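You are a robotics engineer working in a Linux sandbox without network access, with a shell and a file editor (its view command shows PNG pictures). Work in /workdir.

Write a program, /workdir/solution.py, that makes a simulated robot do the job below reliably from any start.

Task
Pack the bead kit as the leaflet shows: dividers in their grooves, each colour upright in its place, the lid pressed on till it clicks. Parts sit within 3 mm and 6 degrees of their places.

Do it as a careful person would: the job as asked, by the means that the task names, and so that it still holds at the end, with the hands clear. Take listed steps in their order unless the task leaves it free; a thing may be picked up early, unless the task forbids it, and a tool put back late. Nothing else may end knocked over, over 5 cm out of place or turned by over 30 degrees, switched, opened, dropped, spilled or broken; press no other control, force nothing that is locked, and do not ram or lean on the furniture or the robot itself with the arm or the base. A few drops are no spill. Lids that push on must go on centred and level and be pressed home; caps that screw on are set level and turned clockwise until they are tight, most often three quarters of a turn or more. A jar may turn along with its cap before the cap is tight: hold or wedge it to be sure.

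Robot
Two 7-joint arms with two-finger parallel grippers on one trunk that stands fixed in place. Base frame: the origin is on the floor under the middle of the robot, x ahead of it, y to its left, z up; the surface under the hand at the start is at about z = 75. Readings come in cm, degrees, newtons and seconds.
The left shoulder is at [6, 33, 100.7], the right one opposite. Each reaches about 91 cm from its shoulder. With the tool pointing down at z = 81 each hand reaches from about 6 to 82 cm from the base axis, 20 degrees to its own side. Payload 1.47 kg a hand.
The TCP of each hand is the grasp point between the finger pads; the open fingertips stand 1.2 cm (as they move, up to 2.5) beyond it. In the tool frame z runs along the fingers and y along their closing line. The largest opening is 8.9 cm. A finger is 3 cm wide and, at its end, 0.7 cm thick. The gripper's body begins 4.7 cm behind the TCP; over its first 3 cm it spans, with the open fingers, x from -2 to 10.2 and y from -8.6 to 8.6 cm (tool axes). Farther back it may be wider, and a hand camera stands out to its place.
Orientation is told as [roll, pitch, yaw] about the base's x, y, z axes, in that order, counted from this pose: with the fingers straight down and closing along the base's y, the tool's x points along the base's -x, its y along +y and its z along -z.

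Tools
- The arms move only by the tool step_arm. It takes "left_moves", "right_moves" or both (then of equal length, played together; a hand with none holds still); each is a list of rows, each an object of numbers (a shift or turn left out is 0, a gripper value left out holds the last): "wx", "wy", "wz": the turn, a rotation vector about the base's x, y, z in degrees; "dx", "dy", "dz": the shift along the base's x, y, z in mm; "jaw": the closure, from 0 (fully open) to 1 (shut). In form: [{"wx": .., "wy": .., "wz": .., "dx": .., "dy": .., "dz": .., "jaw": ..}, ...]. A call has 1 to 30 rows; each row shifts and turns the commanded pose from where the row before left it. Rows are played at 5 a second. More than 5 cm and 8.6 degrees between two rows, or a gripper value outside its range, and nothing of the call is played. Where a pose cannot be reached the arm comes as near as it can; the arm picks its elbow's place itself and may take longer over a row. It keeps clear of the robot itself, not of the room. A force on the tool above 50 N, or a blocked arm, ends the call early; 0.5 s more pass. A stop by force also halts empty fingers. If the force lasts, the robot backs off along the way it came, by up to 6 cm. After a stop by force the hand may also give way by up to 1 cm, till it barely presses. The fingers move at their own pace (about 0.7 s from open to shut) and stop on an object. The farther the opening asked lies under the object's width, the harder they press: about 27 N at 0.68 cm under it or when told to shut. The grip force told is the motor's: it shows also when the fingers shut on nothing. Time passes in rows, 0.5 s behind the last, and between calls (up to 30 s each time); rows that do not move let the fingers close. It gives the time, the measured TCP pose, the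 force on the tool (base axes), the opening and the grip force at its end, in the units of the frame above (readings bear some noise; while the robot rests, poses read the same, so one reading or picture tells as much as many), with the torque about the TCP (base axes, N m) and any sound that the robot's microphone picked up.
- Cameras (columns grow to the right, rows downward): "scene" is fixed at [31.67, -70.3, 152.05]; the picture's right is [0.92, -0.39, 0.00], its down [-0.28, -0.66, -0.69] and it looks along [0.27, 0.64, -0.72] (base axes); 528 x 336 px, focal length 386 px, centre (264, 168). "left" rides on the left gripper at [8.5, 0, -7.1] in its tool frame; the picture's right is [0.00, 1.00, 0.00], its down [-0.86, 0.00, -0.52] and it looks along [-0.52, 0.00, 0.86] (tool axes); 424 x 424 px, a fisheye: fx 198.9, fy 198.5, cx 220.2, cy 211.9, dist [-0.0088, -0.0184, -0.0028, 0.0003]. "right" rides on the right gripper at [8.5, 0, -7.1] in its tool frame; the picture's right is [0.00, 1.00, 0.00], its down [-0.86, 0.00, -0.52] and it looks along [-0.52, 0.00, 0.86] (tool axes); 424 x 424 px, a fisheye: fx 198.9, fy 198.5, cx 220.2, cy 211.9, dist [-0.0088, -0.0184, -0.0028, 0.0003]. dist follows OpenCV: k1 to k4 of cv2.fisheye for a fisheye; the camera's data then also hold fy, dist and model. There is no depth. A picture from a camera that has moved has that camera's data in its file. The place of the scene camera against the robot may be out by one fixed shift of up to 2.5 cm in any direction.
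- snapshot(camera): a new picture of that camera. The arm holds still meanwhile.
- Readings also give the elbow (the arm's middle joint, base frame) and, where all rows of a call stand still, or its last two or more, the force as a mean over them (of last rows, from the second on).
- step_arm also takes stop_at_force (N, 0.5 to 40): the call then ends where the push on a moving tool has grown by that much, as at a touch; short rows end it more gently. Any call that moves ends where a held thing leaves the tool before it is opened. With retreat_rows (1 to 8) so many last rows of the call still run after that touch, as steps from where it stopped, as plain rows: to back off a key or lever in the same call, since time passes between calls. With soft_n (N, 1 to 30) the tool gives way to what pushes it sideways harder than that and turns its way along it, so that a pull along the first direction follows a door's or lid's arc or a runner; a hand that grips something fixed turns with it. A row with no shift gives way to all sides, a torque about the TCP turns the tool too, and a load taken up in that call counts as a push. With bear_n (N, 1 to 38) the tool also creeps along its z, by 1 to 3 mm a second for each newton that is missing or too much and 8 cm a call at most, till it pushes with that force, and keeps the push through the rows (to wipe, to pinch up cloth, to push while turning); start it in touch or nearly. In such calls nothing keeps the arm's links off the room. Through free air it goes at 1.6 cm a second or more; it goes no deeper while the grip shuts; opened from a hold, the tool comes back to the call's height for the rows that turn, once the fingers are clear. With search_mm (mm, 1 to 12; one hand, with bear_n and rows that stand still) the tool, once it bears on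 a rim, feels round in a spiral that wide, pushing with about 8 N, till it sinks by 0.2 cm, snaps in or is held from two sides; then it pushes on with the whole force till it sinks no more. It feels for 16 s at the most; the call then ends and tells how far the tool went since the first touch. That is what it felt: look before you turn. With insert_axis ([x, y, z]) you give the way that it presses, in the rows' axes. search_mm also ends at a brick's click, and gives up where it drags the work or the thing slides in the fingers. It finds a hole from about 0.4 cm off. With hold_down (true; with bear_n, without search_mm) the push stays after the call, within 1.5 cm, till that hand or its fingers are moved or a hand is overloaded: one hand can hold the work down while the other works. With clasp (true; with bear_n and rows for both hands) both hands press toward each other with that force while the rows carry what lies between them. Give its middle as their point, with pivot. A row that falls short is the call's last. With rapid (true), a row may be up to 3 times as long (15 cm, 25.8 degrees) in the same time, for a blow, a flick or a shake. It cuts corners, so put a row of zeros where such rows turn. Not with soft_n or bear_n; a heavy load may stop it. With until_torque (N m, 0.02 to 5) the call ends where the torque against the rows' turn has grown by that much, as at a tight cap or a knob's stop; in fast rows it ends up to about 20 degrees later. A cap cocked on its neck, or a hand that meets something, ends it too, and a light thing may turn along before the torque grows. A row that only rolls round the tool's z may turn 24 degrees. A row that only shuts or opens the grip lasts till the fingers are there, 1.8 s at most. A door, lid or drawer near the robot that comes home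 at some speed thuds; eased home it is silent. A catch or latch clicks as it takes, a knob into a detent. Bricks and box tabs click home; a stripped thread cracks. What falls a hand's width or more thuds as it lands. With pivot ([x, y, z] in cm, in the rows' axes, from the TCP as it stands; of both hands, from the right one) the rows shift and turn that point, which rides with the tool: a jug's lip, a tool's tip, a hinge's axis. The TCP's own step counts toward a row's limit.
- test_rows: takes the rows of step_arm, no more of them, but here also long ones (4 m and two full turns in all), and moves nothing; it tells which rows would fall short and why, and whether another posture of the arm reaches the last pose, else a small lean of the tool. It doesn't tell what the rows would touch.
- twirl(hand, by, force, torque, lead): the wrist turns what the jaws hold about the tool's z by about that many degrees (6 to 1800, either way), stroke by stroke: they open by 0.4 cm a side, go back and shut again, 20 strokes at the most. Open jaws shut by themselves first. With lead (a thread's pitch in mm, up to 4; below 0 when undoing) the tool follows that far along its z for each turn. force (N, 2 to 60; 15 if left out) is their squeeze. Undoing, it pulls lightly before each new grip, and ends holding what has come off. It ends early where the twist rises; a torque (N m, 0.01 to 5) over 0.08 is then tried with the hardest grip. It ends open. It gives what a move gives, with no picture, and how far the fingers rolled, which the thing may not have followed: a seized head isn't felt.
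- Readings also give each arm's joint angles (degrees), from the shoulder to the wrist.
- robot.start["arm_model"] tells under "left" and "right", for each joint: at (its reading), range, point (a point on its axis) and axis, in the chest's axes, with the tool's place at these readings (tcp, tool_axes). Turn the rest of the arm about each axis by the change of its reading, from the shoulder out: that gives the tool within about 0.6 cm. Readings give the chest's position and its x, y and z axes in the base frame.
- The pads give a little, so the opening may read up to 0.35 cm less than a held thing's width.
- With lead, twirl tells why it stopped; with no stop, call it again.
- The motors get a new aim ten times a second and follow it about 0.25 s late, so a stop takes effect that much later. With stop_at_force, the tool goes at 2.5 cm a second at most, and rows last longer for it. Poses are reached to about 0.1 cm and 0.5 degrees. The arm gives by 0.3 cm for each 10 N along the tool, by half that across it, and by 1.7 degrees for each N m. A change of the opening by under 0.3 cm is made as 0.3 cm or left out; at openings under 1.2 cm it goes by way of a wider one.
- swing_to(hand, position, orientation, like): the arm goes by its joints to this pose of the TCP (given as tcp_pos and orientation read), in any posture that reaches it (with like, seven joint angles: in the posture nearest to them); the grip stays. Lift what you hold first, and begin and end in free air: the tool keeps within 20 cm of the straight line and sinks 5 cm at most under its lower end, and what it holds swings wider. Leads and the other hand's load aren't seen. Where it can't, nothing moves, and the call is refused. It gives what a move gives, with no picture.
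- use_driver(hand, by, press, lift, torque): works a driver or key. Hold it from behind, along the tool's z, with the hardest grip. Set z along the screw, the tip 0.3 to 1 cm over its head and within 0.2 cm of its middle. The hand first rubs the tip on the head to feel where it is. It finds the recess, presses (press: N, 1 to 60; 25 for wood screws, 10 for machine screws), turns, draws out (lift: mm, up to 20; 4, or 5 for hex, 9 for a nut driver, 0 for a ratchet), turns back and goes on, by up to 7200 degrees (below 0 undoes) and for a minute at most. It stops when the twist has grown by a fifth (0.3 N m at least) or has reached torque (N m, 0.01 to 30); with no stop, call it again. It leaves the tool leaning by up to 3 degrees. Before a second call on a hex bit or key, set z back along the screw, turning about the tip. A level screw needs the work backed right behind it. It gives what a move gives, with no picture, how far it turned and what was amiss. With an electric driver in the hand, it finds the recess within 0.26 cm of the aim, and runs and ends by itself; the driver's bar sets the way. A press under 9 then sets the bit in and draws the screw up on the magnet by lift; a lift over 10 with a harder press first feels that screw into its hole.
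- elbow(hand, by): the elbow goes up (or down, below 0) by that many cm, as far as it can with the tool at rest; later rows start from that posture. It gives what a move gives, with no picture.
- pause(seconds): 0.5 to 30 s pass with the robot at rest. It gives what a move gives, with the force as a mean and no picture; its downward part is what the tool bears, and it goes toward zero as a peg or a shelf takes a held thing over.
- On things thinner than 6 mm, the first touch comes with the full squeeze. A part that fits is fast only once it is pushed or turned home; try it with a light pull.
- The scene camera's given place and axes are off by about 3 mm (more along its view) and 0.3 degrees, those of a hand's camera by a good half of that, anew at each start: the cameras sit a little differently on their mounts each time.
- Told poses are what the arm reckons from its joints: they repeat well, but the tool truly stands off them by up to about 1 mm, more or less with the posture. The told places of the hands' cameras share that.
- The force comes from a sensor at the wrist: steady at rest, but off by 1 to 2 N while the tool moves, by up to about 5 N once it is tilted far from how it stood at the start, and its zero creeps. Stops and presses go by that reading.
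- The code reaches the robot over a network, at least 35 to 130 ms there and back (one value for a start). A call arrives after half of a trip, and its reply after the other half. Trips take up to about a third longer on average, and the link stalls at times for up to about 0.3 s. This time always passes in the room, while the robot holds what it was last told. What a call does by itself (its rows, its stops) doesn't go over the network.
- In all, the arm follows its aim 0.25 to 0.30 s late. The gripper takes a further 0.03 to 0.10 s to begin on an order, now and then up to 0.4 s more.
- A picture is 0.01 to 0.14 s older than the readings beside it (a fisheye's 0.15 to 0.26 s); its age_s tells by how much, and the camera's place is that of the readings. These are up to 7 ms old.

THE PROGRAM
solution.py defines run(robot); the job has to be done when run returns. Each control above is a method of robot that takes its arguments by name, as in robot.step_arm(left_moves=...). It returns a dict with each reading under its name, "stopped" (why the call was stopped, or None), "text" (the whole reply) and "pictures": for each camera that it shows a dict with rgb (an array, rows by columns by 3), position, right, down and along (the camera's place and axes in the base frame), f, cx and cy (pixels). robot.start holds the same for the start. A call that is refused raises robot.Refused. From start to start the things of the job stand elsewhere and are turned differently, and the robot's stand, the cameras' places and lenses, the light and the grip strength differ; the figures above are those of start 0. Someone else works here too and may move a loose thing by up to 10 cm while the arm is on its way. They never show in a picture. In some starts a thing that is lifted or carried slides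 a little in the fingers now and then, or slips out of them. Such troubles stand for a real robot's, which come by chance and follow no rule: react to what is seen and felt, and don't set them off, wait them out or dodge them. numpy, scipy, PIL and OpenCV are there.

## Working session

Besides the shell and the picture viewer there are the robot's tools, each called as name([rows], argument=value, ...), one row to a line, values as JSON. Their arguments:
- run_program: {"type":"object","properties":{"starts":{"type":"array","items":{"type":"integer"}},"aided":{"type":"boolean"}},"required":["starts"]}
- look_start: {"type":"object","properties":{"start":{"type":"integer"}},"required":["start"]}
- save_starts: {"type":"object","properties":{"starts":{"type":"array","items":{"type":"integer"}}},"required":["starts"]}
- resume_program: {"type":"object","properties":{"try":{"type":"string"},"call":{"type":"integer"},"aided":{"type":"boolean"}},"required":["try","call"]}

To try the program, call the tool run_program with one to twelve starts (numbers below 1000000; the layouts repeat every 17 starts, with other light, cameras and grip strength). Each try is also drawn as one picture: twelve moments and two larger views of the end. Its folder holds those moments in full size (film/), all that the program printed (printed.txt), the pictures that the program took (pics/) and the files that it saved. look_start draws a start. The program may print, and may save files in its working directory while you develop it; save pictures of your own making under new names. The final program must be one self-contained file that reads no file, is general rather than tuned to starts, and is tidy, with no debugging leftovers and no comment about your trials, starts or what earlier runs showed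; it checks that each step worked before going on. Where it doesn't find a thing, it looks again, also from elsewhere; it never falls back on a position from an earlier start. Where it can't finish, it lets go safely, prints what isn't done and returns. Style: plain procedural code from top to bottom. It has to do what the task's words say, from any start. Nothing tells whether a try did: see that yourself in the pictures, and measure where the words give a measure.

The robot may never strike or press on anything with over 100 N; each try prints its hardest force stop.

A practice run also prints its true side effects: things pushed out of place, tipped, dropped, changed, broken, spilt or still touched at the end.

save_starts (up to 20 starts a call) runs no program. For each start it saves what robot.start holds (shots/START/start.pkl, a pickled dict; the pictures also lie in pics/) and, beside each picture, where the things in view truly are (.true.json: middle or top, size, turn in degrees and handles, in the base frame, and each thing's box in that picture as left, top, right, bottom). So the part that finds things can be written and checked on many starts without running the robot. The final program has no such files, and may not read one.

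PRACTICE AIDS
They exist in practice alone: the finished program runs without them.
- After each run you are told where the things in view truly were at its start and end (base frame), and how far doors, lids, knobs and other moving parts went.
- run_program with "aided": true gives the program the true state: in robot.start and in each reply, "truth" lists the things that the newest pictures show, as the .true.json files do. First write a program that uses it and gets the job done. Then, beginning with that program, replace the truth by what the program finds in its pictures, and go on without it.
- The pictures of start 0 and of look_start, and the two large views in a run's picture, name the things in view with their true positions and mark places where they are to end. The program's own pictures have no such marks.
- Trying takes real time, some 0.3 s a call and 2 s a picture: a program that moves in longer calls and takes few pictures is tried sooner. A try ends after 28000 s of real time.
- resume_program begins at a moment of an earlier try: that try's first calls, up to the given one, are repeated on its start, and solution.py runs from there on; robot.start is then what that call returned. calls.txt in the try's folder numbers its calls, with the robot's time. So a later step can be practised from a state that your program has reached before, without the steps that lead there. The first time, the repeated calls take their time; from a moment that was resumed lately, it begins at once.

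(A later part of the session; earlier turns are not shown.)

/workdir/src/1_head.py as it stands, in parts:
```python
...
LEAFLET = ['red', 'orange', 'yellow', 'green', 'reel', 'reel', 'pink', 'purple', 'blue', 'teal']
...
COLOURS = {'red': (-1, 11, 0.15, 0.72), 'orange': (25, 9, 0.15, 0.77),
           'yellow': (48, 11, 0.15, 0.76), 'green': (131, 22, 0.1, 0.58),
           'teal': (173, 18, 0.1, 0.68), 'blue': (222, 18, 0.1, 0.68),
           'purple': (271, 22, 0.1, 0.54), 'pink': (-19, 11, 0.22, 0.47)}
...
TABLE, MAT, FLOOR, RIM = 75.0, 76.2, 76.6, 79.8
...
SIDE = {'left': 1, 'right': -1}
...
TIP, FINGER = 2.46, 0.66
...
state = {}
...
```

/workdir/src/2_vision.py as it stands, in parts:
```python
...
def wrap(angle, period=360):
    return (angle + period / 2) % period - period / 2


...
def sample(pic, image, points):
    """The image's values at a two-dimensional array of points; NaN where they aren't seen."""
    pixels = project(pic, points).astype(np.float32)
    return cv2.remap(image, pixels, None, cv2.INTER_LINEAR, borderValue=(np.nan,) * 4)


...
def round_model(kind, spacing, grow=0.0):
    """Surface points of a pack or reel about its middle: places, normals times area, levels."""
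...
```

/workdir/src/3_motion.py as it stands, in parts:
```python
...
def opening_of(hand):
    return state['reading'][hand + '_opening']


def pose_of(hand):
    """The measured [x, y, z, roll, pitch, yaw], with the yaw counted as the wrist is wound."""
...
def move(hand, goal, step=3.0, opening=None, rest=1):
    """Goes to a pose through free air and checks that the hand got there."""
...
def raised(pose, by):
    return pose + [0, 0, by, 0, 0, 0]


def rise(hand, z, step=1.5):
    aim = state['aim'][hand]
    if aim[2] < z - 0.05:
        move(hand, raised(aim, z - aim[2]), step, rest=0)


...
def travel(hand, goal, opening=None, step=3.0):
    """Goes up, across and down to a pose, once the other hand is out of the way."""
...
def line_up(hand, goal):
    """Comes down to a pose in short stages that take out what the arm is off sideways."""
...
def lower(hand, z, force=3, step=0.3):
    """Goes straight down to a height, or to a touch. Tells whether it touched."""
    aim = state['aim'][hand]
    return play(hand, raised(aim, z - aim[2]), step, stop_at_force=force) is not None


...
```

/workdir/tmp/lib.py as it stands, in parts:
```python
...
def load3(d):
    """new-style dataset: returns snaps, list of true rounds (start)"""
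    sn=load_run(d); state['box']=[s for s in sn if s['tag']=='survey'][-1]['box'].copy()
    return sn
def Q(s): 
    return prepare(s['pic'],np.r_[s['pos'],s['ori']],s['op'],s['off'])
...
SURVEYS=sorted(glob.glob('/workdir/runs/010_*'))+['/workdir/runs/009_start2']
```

View /workdir/tmp/a.png

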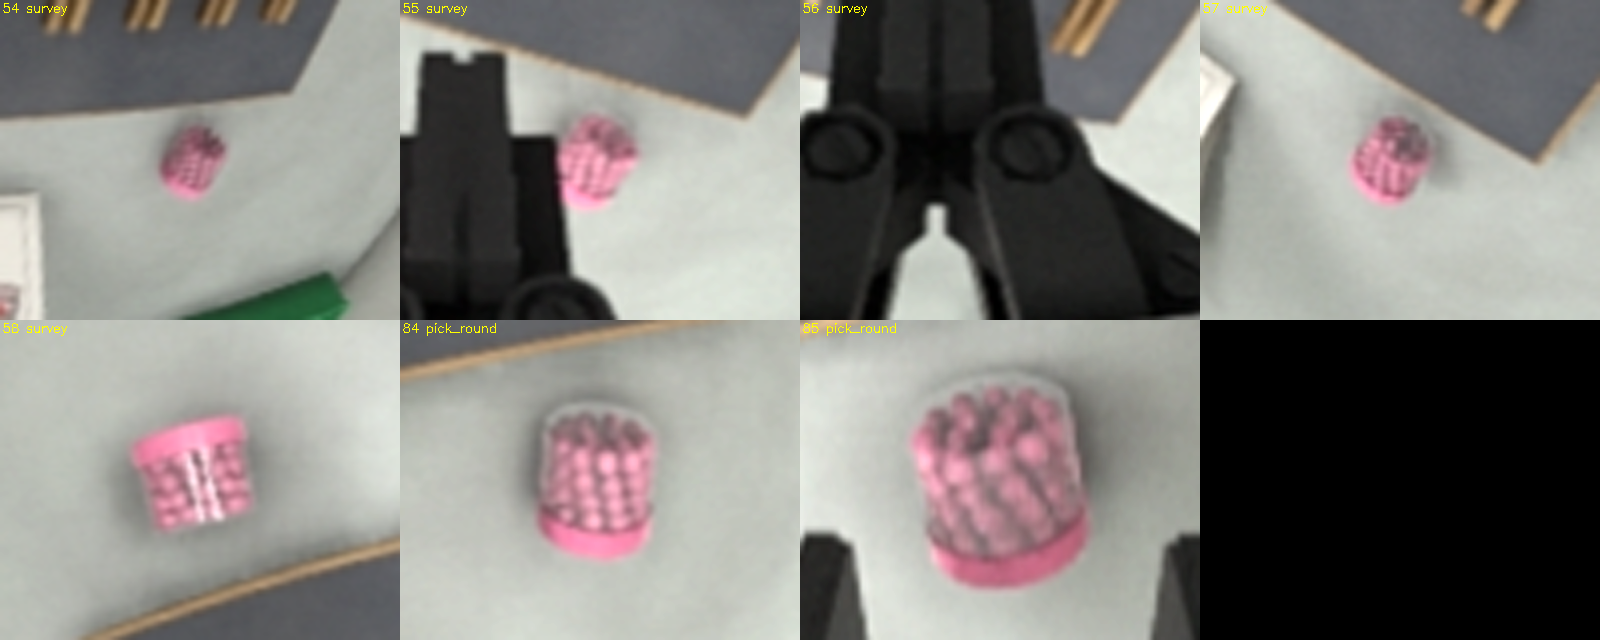

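```bash
cd /workdir; cat src/1_head.py src/2_vision.py src/3_motion.py > solution.py; cat >> solution.py <<'E'
def run(robot):
    state.update(robot=robot, reading=robot.start, aim={}, views={}, busy=None, held=None)
    for hand in SIDE: state['aim'][hand] = pose_of(hand)
    h = 'right'
    travel(h, np.r_[49, 10, 86, 0, 0, -90], opening=3.5)
    for s in (1, -1):
        out = []
        for t in (1.3, 1.1, 0.95, 0.85, 0.75, 0.65, 0.55, 0.45):
            g = np.r_[49 + s * (4.99 - 1.75 - t), 10, RIM + TIP + 0.3, 0, 0, -90]
            move(h, raised(g, 1.2), 1.0); line_up(h, g)
            x = pose_of(h)[0]
            lower(h, RIM + TIP - 2.6, 2.5)
            out.append('%.2f:%.2f' % (4.99 - opening_of(h) / 2 - s * (x - 49), RIM + TIP - pose_of(h)[2]))
            rise(h, RIM + TIP + 1.5)
        print(s, out)
    rise(h, 88)
E
cat > tmp/t30.py <<'E'
from lib import *
import re
def starts_truth(d):
    L=[l for l in open(d+'/log.txt') if l.startswith('     TRUTH')]
    out=[]
    for l in open(d+'/log.txt'):
        if not l.startswith('     TRUTH'): break
        m=re.match(r'\s+TRUTH (.*?) \[(.*?)\] (\S+) (\S+)',l)
        if 'pack' in m[1] or 'reel' in m[1]: out.append((np.array(eval(m[2])),float(m[3]),float(m[4])))
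    return out
if __name__=='__main__':
  from collections import defaultdict
  S=defaultdict(list)
  for d in SURVEYS+sorted(glob.glob('/workdir/runs/01[259]_*')):
    sn=load3(d); T=starts_truth(d)
    if len(T)!=10: print('skip',d,len(T)); continue
    pics=[Q(s) for s in sn[:14] if s['tag']=='survey']
    for kind,(c,yaw,tilt) in zip(LEAFLET,T):
        if kind=='reel' or tilt>5: continue
        P_,N,L=round_model(kind,0.2,-0.15)
        for pic in pics:
            v=pic['position']-(c+P_)
            if np.linalg.norm(v[0])>35: continue
            face=(N*v).sum(1)/np.linalg.norm(N,axis=1)/np.linalg.norm(v,axis=1)>0.5
            im=np.dstack([pic['hue'],pic['saturation'],pic['value']])
            val=sample(pic,im,(c+P_)[None])[0]
            for part,m in(('cap',(P_[:,2]>1.0)),('body',(P_[:,2]<0.4)&(P_[:,2]>-1.1))):
                x=val[face&m&np.isfinite(val).all(1)]
                if len(x)>10: S[kind,part].append(np.r_[np.median(wrap(x[:,0]-COLOURS[kind][0])),np.percentile(x[:,1],[20,50,80]),np.median(x[:,2])])
  for k,v in S.items():
    v=np.array(v); print(k,len(v),'dhue',np.percentile(v[:,0],[3,50,97]).round(0),'sat20/50/80',np.median(v[:,1:4],0).round(2),'sat50 range',np.percentile(v[:,2],[3,97]).round(2),'val',np.percentile(v[:,4],[3,50,97]).round(1))
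E
cd tmp; python t30.py
```

```text
('red', 'cap') 65 dhue [-1. -0.  2.] sat20/50/80 [0.58 0.66 0.7 ] sat50 range [0.47 0.74] val [2.3 2.7 3. ]
('red', 'body') 40 dhue [ 3.  5. 12.] sat20/50/80 [0.28 0.36 0.42] sat50 range [0.27 0.45] val [0.8 1.  1.1]
('orange', 'cap') 74 dhue [-1.  1.  6.] sat20/50/80 [0.71 0.75 0.76] sat50 range [0.46 0.79] val [2.6 3.  3.4]
('orange', 'body') 35 dhue [-5. -5. -3.] sat20/50/80 [0.38 0.48 0.55] sat50 range [0.34 0.52] val [1.  1.2 1.5]
('yellow', 'cap') 95 dhue [-3. -2.  5.] sat20/50/80 [0.69 0.74 0.77] sat50 range [0.59 0.79] val [2.7 3.1 3.3]
('yellow', 'body') 54 dhue [-11.  -6.  -5.] sat20/50/80 [0.35 0.44 0.52] sat50 range [0.36 0.56] val [0.9 1.1 1.3]
('green', 'cap') 82 dhue [1. 3. 4.] sat20/50/80 [0.52 0.56 0.58] sat50 range [0.36 0.61] val [1.6 2.  2.5]
('green', 'body') 37 dhue [-22.  -6.   2.] sat20/50/80 [0.18 0.23 0.28] sat50 range [0.14 0.32] val [0.8 0.9 1. ]
('pink', 'cap') 51 dhue [-1.  1.  2.] sat20/50/80 [0.44 0.46 0.46] sat50 range [0.36 0.48] val [2.7 3.  3.6]
('pink', 'body') 29 dhue [ 4.  7. 12.] sat20/50/80 [0.26 0.33 0.37] sat50 range [0.26 0.39] val [1.1 1.3 1.5]
('purple', 'cap') 120 dhue [-2. -0.  1.] sat20/50/80 [0.46 0.51 0.53] sat50 range [0.39 0.55] val [2.2 2.4 2.8]
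('purple', 'body') 60 dhue [-7. -2. 28.] sat20/50/80 [0.17 0.23 0.28] sat50 range [0.14 0.36] val [0.8 0.9 1. ]
('blue', 'cap') 73 dhue [-3.  0.  1.] sat20/50/80 [0.51 0.61 0.67] sat50 range [0.46 0.71] val [2.3 2.5 2.9]
('blue', 'body') 31 dhue [1. 3. 7.] sat20/50/80 [0.21 0.28 0.36] sat50 range [0.21 0.41] val [0.8 0.9 1.1]
('teal', 'cap') 37 dhue [-1.  1.  2.] sat20/50/80 [0.6  0.66 0.68] sat50 range [0.45 0.72] val [1.9 2.1 2.4]
('teal', 'body') 27 dhue [-8. -3. -1.] sat20/50/80 [0.24 0.32 0.4 ] sat50 range [0.21 0.37] val [0.8 0.9 1. ]
```

resume_program(try="019_start6", call=39, aided=true)

```text
start 6: the program ran to its end; ended at 171 s after 98 calls; force stops 0; side effects: none; picture: runs/021_start6/film.png
truly, at the start (base frame, cm): long divider middle [58.5, 10.0, 77.2], turned -90.0 degrees; short divider middle [52.0, 28.5, 77.2], turned 0.0 degrees; short divider middle [52.0, 32.5, 77.2], turned 0.0 degrees; short divider middle [52.0, 36.5, 77.2], turned 0.0 degrees; short divider middle [52.0, 40.5, 77.2], turned 0.0 degrees; pony bead pack middle [44.0, -27.9, 76.5], turned -51.0 degrees; pony bead pack middle [61.1, 43.7, 77.7], turned -71.0 degrees; pony bead pack middle [50.9, -8.7, 77.7], turned -112.0 degrees; pony bead pack middle [29.7, 35.1, 77.7], turned -69.0 degrees; elastic cord reel middle [54.1, -24.7, 77.7], turned 103.0 degrees; elastic cord reel middle [42.6, 43.6, 77.7], turned 122.0 degrees; pony bead pack middle [33.3, 43.3, 77.7], turned 125.0 degrees; pony bead pack middle [41.6, -6.7, 77.7], turned -54.0 degrees; pony bead pack middle [41.8, -18.3, 77.7], turned -45.0 degrees; pony bead pack middle [60.8, -13.9, 77.7], turned -153.0 degrees; bead kit lid middle [35.8, 10.0, 78.0], turned -90.0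 degrees
truly, at the end (base frame, cm): long divider middle [58.5, 10.0, 77.2], turned -90.0 degrees; short divider middle [52.0, 28.5, 77.2], turned 0.0 degrees; short divider middle [52.0, 32.5, 77.2], turned 0.0 degrees; short divider middle [52.0, 36.5, 77.2], turned 0.0 degrees; short divider middle [52.0, 40.5, 77.2], turned 0.0 degrees; pony bead pack middle [44.0, -27.9, 76.5], turned -51.0 degrees; pony bead pack middle [61.1, 43.7, 77.7], turned -71.0 degrees; pony bead pack middle [50.9, -8.7, 77.7], turned -112.0 degrees; pony bead pack middle [29.7, 35.1, 77.7], turned -69.0 degrees; elastic cord reel middle [54.1, -24.7, 77.7], turned 103.0 degrees; elastic cord reel middle [42.6, 43.6, 77.7], turned 122.0 degrees; pony bead pack middle [33.3, 43.3, 77.7], turned 125.0 degrees; pony bead pack middle [41.6, -6.7, 77.7], turned -54.0 degrees; pony bead pack middle [41.8, -18.3, 77.7], turned -45.0 degrees; pony bead pack middle [60.8, -13.9, 77.7], turned -153.0 degrees; bead kit lid middle [35.8, 10.0, 78.0], turned -90.0 degrees
1 ['1.28:0.72', '1.04:0.75', '0.94:0.72', '0.85:0.68', '0.76:0.15', '0.79:0.17', '0.58:-0.04', '0.37:-0.05']
-1 ['1.36:0.75', '1.07:0.72', '1.00:0.75', '0.82:-0.00', '0.86:0.04', '0.66:-0.03', '0.61:-0.05', '0.48:-0.04']
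```

```bash
cd /workdir; ls; ls tmp; wc -l src/*
```

```text
__pycache__
aided.py
pics
runs
shots
solution.py
src
src_v1
start0
tmp
a.png
b.png
base.py
boxfit.py
build.sh
c.png
cam.py
col.py
ds.py
ev.sh
lay.py
leafs.py
lg.sh
lib.py
mont.py
s0.png
scenes0.png
scenes1.png
scenes2.png
sh.sh
show.py
slip.py
t1.py
t10.py
t11.py
t12.py
t13.py
t14.py
t15.py
t16.py
t17.py
t18.py
t19.py
t2.py
t20.py
t21.py
t22.py
t23.py
t24.py
t25.py
t26.py
t27.py
t3.py
t30.py
t4.py
t5.py
t6.py
t7.py
t8.py
t9.py
zoom.py
   44 src/1_head.py
  419 src/2_vision.py
  243 src/3_motion.py
  481 src/4_job.py
   70 src/devtail.py
 1257 total
```

```bash
cd /workdir; cat src/1_head.py src/2_vision.py
```

```text
"""Packs the bead kit: dividers, then packs and reels in the leaflet's order, then the lid.

Lengths are in cm and angles in degrees. A flat pose is [x, y, z, yaw]. The kit frame has its
origin in the middle of the box, its x across the box, away from the robot, and its y along it.
"""
import cv2
import numpy as np
from scipy.ndimage import gaussian_filter1d
from scipy.optimize import minimize
from scipy.spatial.transform import Rotation

# The leaflet: back row, then front row, each from left to right.
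LEAFLET = ['red', 'orange', 'yellow', 'green', 'reel', 'reel', 'pink', 'purple', 'blue', 'teal']
# For each colour: the hue, its tolerance, and the saturation of the ground and of the cap.
COLOURS = {'red': (-1, 11, 0.15, 0.72), 'orange': (25, 9, 0.15, 0.77),
           'yellow': (48, 11, 0.15, 0.76), 'green': (131, 22, 0.1, 0.58),
           'teal': (173, 18, 0.1, 0.68), 'blue': (222, 18, 0.1, 0.68),
           'purple': (271, 22, 0.1, 0.54), 'pink': (-19, 11, 0.22, 0.47)}

# The kit and its work mat.
TABLE, MAT, FLOOR, RIM = 75.0, 76.2, 76.6, 79.8
MAT_MIDDLE, MAT_HALF = -3.6, (15.6, 35.7)
BOX_HALF = (5.205, 12.555)
LID_HALF, LID_PLATE, LID_HANDLE = (5.55, 12.9), 1.42, 3.6
LONG, SHORT, DIVIDER_HEIGHT = 24.4, 9.7, 2.0
CELL = 4.9
RADIUS, HEIGHT, HUB = 1.6, 3.0, 0.4
# How a pack may rest: its tilt, the step of the search round it, and how far it is trusted.
TILTS = [(0, 360, 1.0), (28, 45, 0.97), (58, 45, 0.9), (90, 30, 1.0), (180, 360, 0.95)]

# The robot.
SHOULDER = {'left': np.array([6.0, 33.0]), 'right': np.array([6.0, -33.0])}
SIDE = {'left': 1, 'right': -1}
FULL_OPENING = 8.88
TIP, FINGER = 2.46, 0.66
WRIST, REACH, CROSSING = 27.0, 69.8, 18.0
TRAVEL = 86.0
UP = np.array([0.0, 0.0, 1.0])

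state = {}


class Setback(Exception):
    """A step didn't work out; the hand lets go, looks again and has another try."""


# ---------------------------------------------------------------- geometry

def heading(yaw):
    return np.array([np.cos(np.radians(yaw)), np.sin(np.radians(yaw)), 0.0])


def bearing(vector):
    return np.degrees(np.arctan2(vector[1], vector[0]))


def wrap(angle, period=360):
    return (angle + period / 2) % period - period / 2


def turned(vectors, yaw):
    return np.asarray(vectors, float) @ np.array([heading(yaw), heading(yaw + 90), UP])


def tool_axes(angles):
    """The tool's x, y and z in the base frame, as rows."""
    return Rotation.from_euler('xyz', angles, degrees=True).as_matrix().T * [[-1], [1], [-1]]


def grid(xs, ys, z):
    return np.stack(np.broadcast_arrays(xs[:, None], ys[None, :], z), -1)


def from_kit(points):
    return turned(points, state['box'][3]) + [*state['box'][:2], 0]


def to_kit(points):
    return turned(np.subtract(points, [*state['box'][:2], 0]), -state['box'][3])


def outside(places, pose, half):
    """How far places lie outside a rectangle at a flat pose; below zero within it."""
    beyond = abs(turned(places - pose[:3], -pose[3])[..., :2]) - half
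    return np.linalg.norm(np.maximum(beyond, 0), axis=-1) + np.minimum(beyond.max(-1), 0)


def in_box(place, margin=0):
    return outside(place, state['box'], BOX_HALF) < margin


def kit_area(margin, step, z):
    """An even grid of places over the mat and a margin round it."""
    xs, ys = [np.arange(-half - margin, half + margin, step) for half in MAT_HALF]
    return from_kit(grid(xs + MAT_MIDDLE, ys, z))


# ---------------------------------------------------------------- pictures

def project(pic, points):
    """The pixels of base-frame points in a hand camera's picture."""
    x, y, z = np.moveaxis((points - pic['position']) @ pic['axes'].T, -1, 0)
    radius = np.hypot(x, y) + 1e-9
    angle = np.minimum(np.arctan2(radius, z), 1.3)
    scale = angle * np.polyval([*pic['dist'][::-1], 1], angle ** 2) / radius
    return np.stack([pic['cx'] + pic['f'] * scale * x, pic['cy'] + pic['fy'] * scale * y], -1)


def sample(pic, image, points):
    """The image's values at a two-dimensional array of points; NaN where they aren't seen."""
    pixels = project(pic, points).astype(np.float32)
    return cv2.remap(image, pixels, None, cv2.INTER_LINEAR, borderValue=(np.nan,) * 4)


def gripper_mask(pic, opening):
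    """True where the picture shows the gripper or lies outside the lens's circle."""
    rows, columns = np.indices(pic['rgb'].shape[:2])
    mask = np.hypot(columns - pic['cx'], rows - pic['cy']) > 205
    mask = (mask | (rows > pic['cy'] + 96)).astype(np.uint8)
    tip = TIP - 1.26 * (opening / FULL_OPENING) ** 3.2
    finger = [(-0.1, 0.25), (0.9, 0.25), (1.5, -1.3), (-0.1, -4.2), (2.0, -4.2)]
    for side in (1, -1):
        corners = [(x, side * (opening / 2 + y), tip + z) for x in (-1.7, 1.7) for y, z in finger]
        pixels = project(pic, pic['tool'][:3] + np.array(corners) @ tool_axes(pic['tool'][3:]))
        cv2.fillConvexPoly(mask, cv2.convexHull(np.int32(np.round(pixels))), 1)
    return mask > 0


def prepare(raw, tool, opening, offset):
    """Adds a picture's hue, saturation and brightness, all relative to the mat's dark grey."""
    pic = dict(raw, tool=tool, axes=np.array([raw['right'], raw['down'], raw['along']]))
    pic['position'] = np.array(raw['position']) + offset @ pic['axes']
    rgb = raw['rgb'].astype(np.float32)
    hidden = gripper_mask(pic, opening)
    shown = np.where(hidden[..., None], np.float32(np.nan), rgb)
    greys = shown.reshape(-1, 3)
    if 'box' in state:
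        spots = kit_area(0, 0.5, MAT)
        on_mat = sample(pic, shown, spots).reshape(-1, 3)
        greys = on_mat if np.isfinite(on_mat[:, 0]).sum() > 200 else greys
    level = greys.sum(1)
    low, high = np.nanpercentile(level, [12, 42])
    rgb = rgb / (greys[(level >= low) & (level <= high)].mean(0) + 1)
    hsv = cv2.cvtColor(rgb, cv2.COLOR_RGB2HSV)
    hsv[hidden] = np.nan
    pic['hue'], pic['saturation'], pic['value'] = cv2.split(hsv)
    pic['white'] = pic['value'] * (1 - pic['saturation'])
    pic['dark'] = -rgb.mean(2)
    pic['rosy'] = pic['white'] + rgb @ np.float32([2, -4, 2])
    return pic


def ramp(values, low, high):
    return np.clip((values - low) / (high - low), 0, 1)


def box_pink(pic):
    return (ramp(abs(wrap(pic['hue'] + 15)), 50, 35) * ramp(pic['saturation'], 0.08, 0.14)
            * ramp(pic['value'], 1.2, 1.6))


# ---------------------------------------------------------------- box, lid and dividers

def find_rectangles(pics, maps, area, half, margin, yaws, count=1):
    """Where rectangles stand out most in maps of the pictures: a list of (contrast, flat pose).

    The area is an even grid of places; each place takes the mean of the maps that show it.
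    """
    views = np.array([sample(pic, image, area) for pic, image in zip(pics, maps)])
    mean = np.float32(np.nansum(views, 0) / np.maximum(np.isfinite(views).sum(0), 1))
    step = area[1, 0] - area[0, 0]
    size = int((max(half) + margin) / np.linalg.norm(step)) + 1
    offsets = grid(*[np.arange(-size, size + 1) * np.linalg.norm(step)] * 2, 0)
    scores = []
    for yaw in yaws:
        beyond = (abs(turned(offsets, bearing(step) - yaw)[..., :2]) - half).max(-1)
        inner, ring = beyond <= 0, (beyond > margin / 3) & (beyond <= margin)
        kernel = np.float32(inner / inner.sum() - ring / ring.sum())
        scores.append(cv2.filter2D(mean, -1, kernel, borderType=cv2.BORDER_CONSTANT))
    score, choice = np.max(scores, 0), np.argmax(scores, 0)
    found = []
    for _ in range(count):
        peak = np.unravel_index(score.argmax(), score.shape)
        yaw = yaws[choice[peak]]
        found.append((float(score[peak]), np.array([*area[peak], yaw])))
        beyond = abs(turned(area - area[peak], -yaw)[..., :2]) - half
        score[(beyond < np.maximum(half, margin)).all(-1)] = -1
    return found


def rectangle(half, spacing=0.4):
    """Points on a rectangle's outline and their outward normals."""
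    points, normals = [], []
    for axis in (0, 1):
        span = max(half[1 - axis] - 0.6, 0.03)
        for along in np.linspace(-span, span, max(int(2 * span / spacing), 6)):
            for sign in (1, -1):
                normals.append(sign * np.eye(3)[axis])
                points.append(half[axis] * normals[-1] + along * np.eye(3)[1 - axis])
    return np.array(points), np.array(normals)


def fit_outline(pic, image, outline, pose, reach, free=(0, 1, 3), overhang=0.3):
    """Refines a flat pose from the edges of a bright thing on a darker ground.

    Edges are sought within reach pixels; sides that face the camera by more than the overhang
    aren't used. Returns the pose and the share of the seen edge points that agree with it, for
    the worse of the two directions.
    """
    pose, free = np.array(pose, float), list(free)
    for width in (reach, reach, 4, 3):
        arms, normals = turned(outline[0], pose[3]), turned(outline[1], pose[3])
        points = pose[:3] + arms
        view = points - pic['position']
        pixels = project(pic, points + 0.1 * normals) - project(pic, points)
        density = np.maximum(10 * np.linalg.norm(pixels, axis=1), 1)
        steps = np.arange(-width - 2, width + 2.1, 0.125)
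        across = steps[:, None] * (normals / density[:, None])[:, None]
        profile = sample(pic, image, points[:, None] + across)
        seen = np.isfinite(profile).all(1) & ((view * normals).sum(1) > -overhang)
        fall = -gaussian_filter1d(np.nan_to_num(profile), 6, order=1)[:, 16:-16]
        found = seen & (fall.max(1) > 0.01)
        shift = steps[16:-16][fall.argmax(1)]
        rise = -(view * normals).sum(1) / view[:, 2]
        swing = np.radians((np.cross(UP, arms) * normals).sum(1))
        effect = np.c_[normals[:, :2], rise, swing][:, free] * density[:, None]
        weight = found * 1.0
        for scale in (6, 4, 2, 1, 0.7, 0.7, 0.7):
            matrix = (effect.T * weight) @ effect + 0.01 * np.eye(len(free))
            change = np.linalg.solve(matrix, (effect.T * weight) @ shift)
            miss = shift - effect @ change
            weight = found / (1 + (miss / scale) ** 2)
        pose[free] += change
    agree = found & (abs(miss) < 1.5)
    sides = [side for side in abs(outline[1][:, :2].T) > 0.5 if side.any()]
    return pose, min((agree & side).sum() / max((seen & side).sum(), 5) for side in sides)


def fit_box(pic, reach, free=(0, 1, 3)):
    return fit_outline(pic, pic['rosy'], rectangle(BOX_HALF), state['box'], reach, free)


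def camera_offset(pic):
    """How far the camera truly is from its told place, along its own axes, or None.

    The picture shows the shut fingers over the box: the box's apparent size gives the height,
    and the fingertips give the rest.
    """
    box, quality = fit_box(pic, 14, free=(0, 1, 2, 3))
    pic = dict(pic, position=pic['position'] + (RIM - box[2]) * UP)
    points, normals = [], []
    for side in (1, -1):
        for t in np.linspace(0, 1, 6):
            points += [(-1.37, side * (0.22 + 0.25 * t), 0), (-1.5, side * 0.62, 0.15 + 0.6 * t)]
            normals += [(-1, 0, 0), (0, side, 0)]
    told = np.r_[pic['tool'][:3] + TIP * tool_axes(pic['tool'][3:])[2], pic['tool'][5]]
    tips, match = fit_outline(pic, pic['dark'], np.array([points, normals]), told, 8, (0, 1), 99)
    offset = told[:3] - tips[:3] + (RIM - box[2]) * UP
    good = min(quality, match) > 0.6 and np.linalg.norm(offset) < 1.2
    return pic['axes'] @ offset if good else None


def thin_lines(pic):
    """Thin bright colourless lines, such as a divider's top edge."""
    white = np.nan_to_num(pic['white'])
    thin = white - cv2.morphologyEx(white, cv2.MORPH_OPEN, np.ones((6, 6), np.uint8))
    return ramp(thin, 0.1, 1.0) * ramp(pic['saturation'], 0.2, 0.12)


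def find_dividers(pics, length):
    """The dividers of this length that stand outside the box, the nearest to the box first."""
    yaws = state['box'][3] + (0 if length == LONG else 90) + np.arange(-4, 5, 2)
    found = find_rectangles(pics, [thin_lines(pic) for pic in pics],
                            kit_area(1.5, 0.15, MAT + DIVIDER_HEIGHT), (0.16, length / 2), 0.8, yaws, 8)
    state['contrasts'] = found
    poses = [pose for contrast, pose in found if contrast > 0.33 and not in_box(pose[:3], 1.5)]
    return sorted(poses, key=lambda pose: np.linalg.norm(to_kit(pose[:3])[:2]))


def fit_divider_sides(pic, pose, length, free=(0, 1, 3)):
    """Refines a divider's pose from the two long sides of its top edge."""
    points, normals = rectangle((0.1, length / 2), 0.2)
    sides = normals[:, 1] == 0
    return fit_outline(pic, pic['white'], (points[sides], normals[sides]), pose, 4, free, 99)


def find_lid(pics):
    """The lid's pose, found by the pink handle on its grey plate, or None."""
    area = kit_area(6, 0.25, MAT + LID_HANDLE)
    handles = find_rectangles(pics, [box_pink(pic) for pic in pics], area, (0.6, 3.3), 1.6,
                              np.arange(-90, 90, 5), 10)
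    plate = grid(*[np.linspace(1 - half, half - 1, 15) for half in LID_HALF], 0)
    state['contrasts'] = []
    for contrast, pose in handles:
        pose[2] = MAT + LID_PLATE
        points = pose[:3] + turned(plate, pose[3])
        shades = np.array([sample(pic, pic['white'], points) for pic in pics])
        grey = ((shades > 1.15) & (shades < 2.1)).sum() / (np.isfinite(shades).sum() + 1)
        state['contrasts'].append((contrast, np.r_[pose[:3], 100*grey]))
        on_mat = abs(to_kit(pose[:3])[1]) < MAT_HALF[1] - LID_HALF[0]
        if contrast > 0.35 and grey > 0.7 and on_mat and not in_box(pose[:3], 2):
            return pose
    return None


# ---------------------------------------------------------------- packs and reels

def round_model(kind, spacing, grow=0.0):
    """Surface points of a pack or reel about its middle: places, normals times area, levels."""
    radius, top = RADIUS + grow, HEIGHT / 2 + grow
    taper = 0.0 if kind == 'reel' or grow else 0.14
    rings = []
    rows = round(2 * top / spacing)
    for z in (np.arange(rows) + 0.5) * 2 * top / rows - top:
        level = float(abs(z) < 1.25) if kind == 'reel' else 1.0 if z > 0.8 else 0.5
        slope = taper if z < 0.8 else 0.0
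        rings.append((radius + slope * (z - 0.8), z, 1, -slope, 2 * top / rows, level))
    for end, size in ((1, radius), (-1, radius - 2.3 * taper)):
        rows = round(size / spacing)
        for r in (np.arange(rows) + 0.5) * size / rows:
            level = float(r < HUB and end > 0) if kind == 'reel' else 1.0 if end > 0 else 0.5
            rings.append((r, end * top, 0, end, size / rows, level))
    points, patches, levels = [], [], []
    for r, z, outward, upward, width, level in rings:
        count = max(round(2 * np.pi * r / spacing / 1.5), 6)
        for angle in (np.arange(count) + len(points) * 0.618) * 360 / count:
            points.append(r * heading(angle) + z * UP)
            patches.append((outward * heading(angle) + upward * UP) * width * 2 * np.pi * r / count)
            levels.append(level)
    return np.array(points), np.array(patches), np.array(levels)


def hub_dots(pic):
    """Small bright spots with dark grey all round them, such as a reel's hub."""
    value = cv2.GaussianBlur(np.nan_to_num(pic['value'], nan=3), (3, 3), 0.6)
    grey = ramp(cv2.blur(np.nan_to_num(pic['saturation']), (7, 7)), 0.25, 0.15)
    dots = []
    for radius in (3, 4, 6, 9):
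        ring = cv2.circle(np.zeros((2 * radius + 1,) * 2, np.uint8), (radius, radius), radius, 1)
        around = cv2.dilate(value, ring)
        dots.append(ramp(value - around, 0.1, 0.35) * ramp(around, 1.9, 1.6))
    return np.max(dots, 0) * grey


def round_evidence(pic, kind, place):
    """Four maps: the level that the model predicts, its background, foreign colour, and hubs."""
    if kind == 'reel':
        level, hubs = ramp(pic['value'], 1.1, 1.55), hub_dots(pic)
        ground = np.ones_like(level)
        for middle, half, z, shade in ((MAT_MIDDLE, MAT_HALF, MAT, 0), (0, BOX_HALF, RIM, 1)):
            corners = np.array([(1, 1), (1, -1), (-1, -1), (-1, 1)]) * half + [middle, 0]
            border = np.linspace(corners, np.roll(corners, -1, 0), 40, axis=1).reshape(-1, 2)
            pixels = project(pic, from_kit(np.c_[border, np.full(len(border), z)]))
            cv2.fillPoly(ground, [np.int32(np.round(pixels))], shade)
        window = int(4.2 * pic['f'] / np.linalg.norm(place - pic['position']))
        wide = cv2.morphologyEx(np.nan_to_num(abs(level - ground), nan=1), cv2.MORPH_OPEN,
                                np.ones((window, window), np.uint8))
        ground += wide * (1 - 2 * ground)
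        foreign = ramp(pic['saturation'] * pic['value'], 0.3, 0.5)
    else:
        hue, tolerance, low, high = COLOURS[kind]
        level = (ramp(pic['saturation'], low, low + 0.12)
                 + ramp(pic['saturation'], 0.68 * high, 0.9 * high)) / 2
        level *= ramp(abs(wrap(pic['hue'] - hue)), tolerance + 3, tolerance - 3)
        level *= ramp(pic['value'], 0.3, 0.5)
        ground = foreign = hubs = np.zeros_like(level)
    return cv2.GaussianBlur(np.float32(np.dstack([level, ground, foreign, hubs])), (3, 3), 0.7)


def round_scores(pics, maps, model, centres, axes):
    """For each pose: the evidence that the model explains, and all evidence within its outline."""
    first = np.cross(axes, [0.31, 0.17, 0.93])
    first /= np.linalg.norm(first, axis=1, keepdims=True)
    frames = np.stack([first, np.cross(axes, first), axes], 1)
    points, patches = centres[:, None] + model[0] @ frames, model[1] @ frames
    explained = present = 0
    for pic, image in zip(pics, maps):
        view = pic['position'] - points
        weight = 400 * np.maximum((patches * view).sum(-1), 0) / (view ** 2).sum(-1) ** 1.5
        level, ground, foreign, hubs = np.moveaxis(sample(pic, image, points), -1, 0)
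        signal = (level - ground) ** 2
        bonus = 10 * hubs * model[2] * (model[1][:, 2] > 0)
        explained += np.nansum(weight * (signal - (level - model[2]) ** 2 - foreign + bonus), 1)
        present += np.nansum(weight * signal, 1)
    return explained, present


def axis_of(tilt, yaw):
    return np.sin(np.radians(tilt)) * heading(yaw) + np.cos(np.radians(tilt)) * UP


def descend(misfit, start, steps, limit):
    simplex = np.vstack([start, start + np.diag(steps)])
    options = {'initial_simplex': simplex, 'xatol': 0.01, 'fatol': 1e-3, 'maxfev': limit}
    return minimize(misfit, start, method='Nelder-Mead', options=options)


def fit_round(pics, kind, place, spacing=0.2):
    """The pose of the pack or reel near a place, with its quality: the share that it explains."""
    maps = [round_evidence(pic, kind, place) for pic in pics]
    coarse, model = round_model(kind, 0.4), round_model(kind, spacing)
    shifts = np.arange(-1.2, 1.3, 0.6)
    centres = place + np.concatenate([grid(shifts, shifts, z) for z in (-0.7, 0.5)]).reshape(-1, 3)

    def gain(centre, tilt, yaw):
        on_mat = (abs(to_kit(centre)[:2] - [MAT_MIDDLE, 0]) < np.subtract(MAT_HALF, 0.5)).all()
        sunk = max((MAT if on_mat else TABLE) + HEIGHT / 2 - 0.2 - centre[2], 0)
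        astray = max(np.linalg.norm(centre - place) - 3, 0) + sunk
        explained = round_scores(pics, maps, model, centre[None], axis_of(tilt, yaw)[None])[0][0]
        return explained - 10 * astray

    fits = []
    for tilt, step, trust in TILTS:
        yaws = np.arange(0, 360, step)
        table = np.array([round_scores(pics, maps, coarse, centres,
                                       np.tile(axis_of(tilt, yaw), (len(centres), 1)))[0]
                          for yaw in yaws])
        turn, shift = np.unravel_index(table.argmax(), table.shape)
        fit = descend(lambda x: -gain(x[:3], tilt, 30 * x[3]), [*centres[shift], yaws[turn] / 30],
                      [0.4, 0.4, 0.6, 0.5], 30 / spacing)
        fits.append((-fit.fun * trust, tilt, fit.x[:3], 30 * fit.x[3]))
    state['fits'] = fits
    _, tilt, centre, yaw = max(fits, key=lambda fit: fit[0])
    levels = np.array([FLOOR] if in_box(centre) else [TABLE, MAT, MAT + LID_PLATE])
    levels += RADIUS if tilt == 90 else HEIGHT / 2
    z = levels[abs(levels - centre[2]).argmin()]
    if tilt % 90 == 0 and abs(z - centre[2]) < 0.7:
        fit = descend(lambda x: -gain(np.r_[x, z], tilt, yaw), centre[:2], [0.2, 0.2], 60)
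        centre = np.r_[fit.x, z]
    halo = round_model(kind, 0.4, 1.0)
    around = round_scores(pics, maps, halo, centre[None], axis_of(tilt, yaw)[None])[1][0]
    explained = gain(centre, tilt, yaw)
    return {'kind': kind, 'centre': centre, 'tilt': tilt, 'yaw': yaw, 'gain': explained,
            'quality': explained / (around + 0.3)}


def fit_top(pic, kind, centre):
    """The centre of an upright pack or reel from its cap's or hub's edge, and the fit's quality."""
    if kind == 'reel':
        radius, image, marks = HUB, pic['value'], hub_dots(pic)
    else:
        radius, image = RADIUS - 0.05, pic['value'] * pic['saturation']
        marks = ramp(round_evidence(pic, kind, centre)[..., 0], 0.6, 1) * image
    area = centre + grid(*[np.arange(-3.5, 3.55, 0.1)] * 2, HEIGHT / 2)
    [(contrast, top)] = find_rectangles([pic], [marks], area, (0.8 * radius,) * 2, radius / 2, [0])
    normals = np.array([heading(angle) for angle in range(0, 360, 10)])
    top, quality = fit_outline(pic, image, (radius * normals, normals), top, 6, (0, 1),
                               99 if kind == 'reel' else 1)
    return top[:3] - HEIGHT / 2 * UP, quality * (contrast > 0.1)


def find_rounds(pics, kind):
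    """The likely packs or reels of a kind in the pictures, the best first."""
    maps = [round_evidence(pic, kind, pic['position'] - 25 * UP) for pic in pics]
    blobs = [abs(image[..., 0] - image[..., 1]) - image[..., 2] for image in maps]
    peaks = find_rectangles(pics, blobs, kit_area(13, 0.4, MAT + 1.5), (1.5, 1.5), 2.0, [0],
                            16 if kind == 'reel' else 4)
    if kind == 'reel':
        peaks = find_rectangles(pics, [6 * image[..., 3] for image in maps],
                                kit_area(13, 0.25, MAT + 2.5), (0.9, 0.9), 2.0, [0], 6) + peaks
    found = [fit_round(pics, kind, np.r_[pose[:2], MAT + 1.5], 0.4)
             for contrast, pose in peaks if contrast > 0.06]
    return sorted(found, key=lambda thing: -thing['quality'])
```

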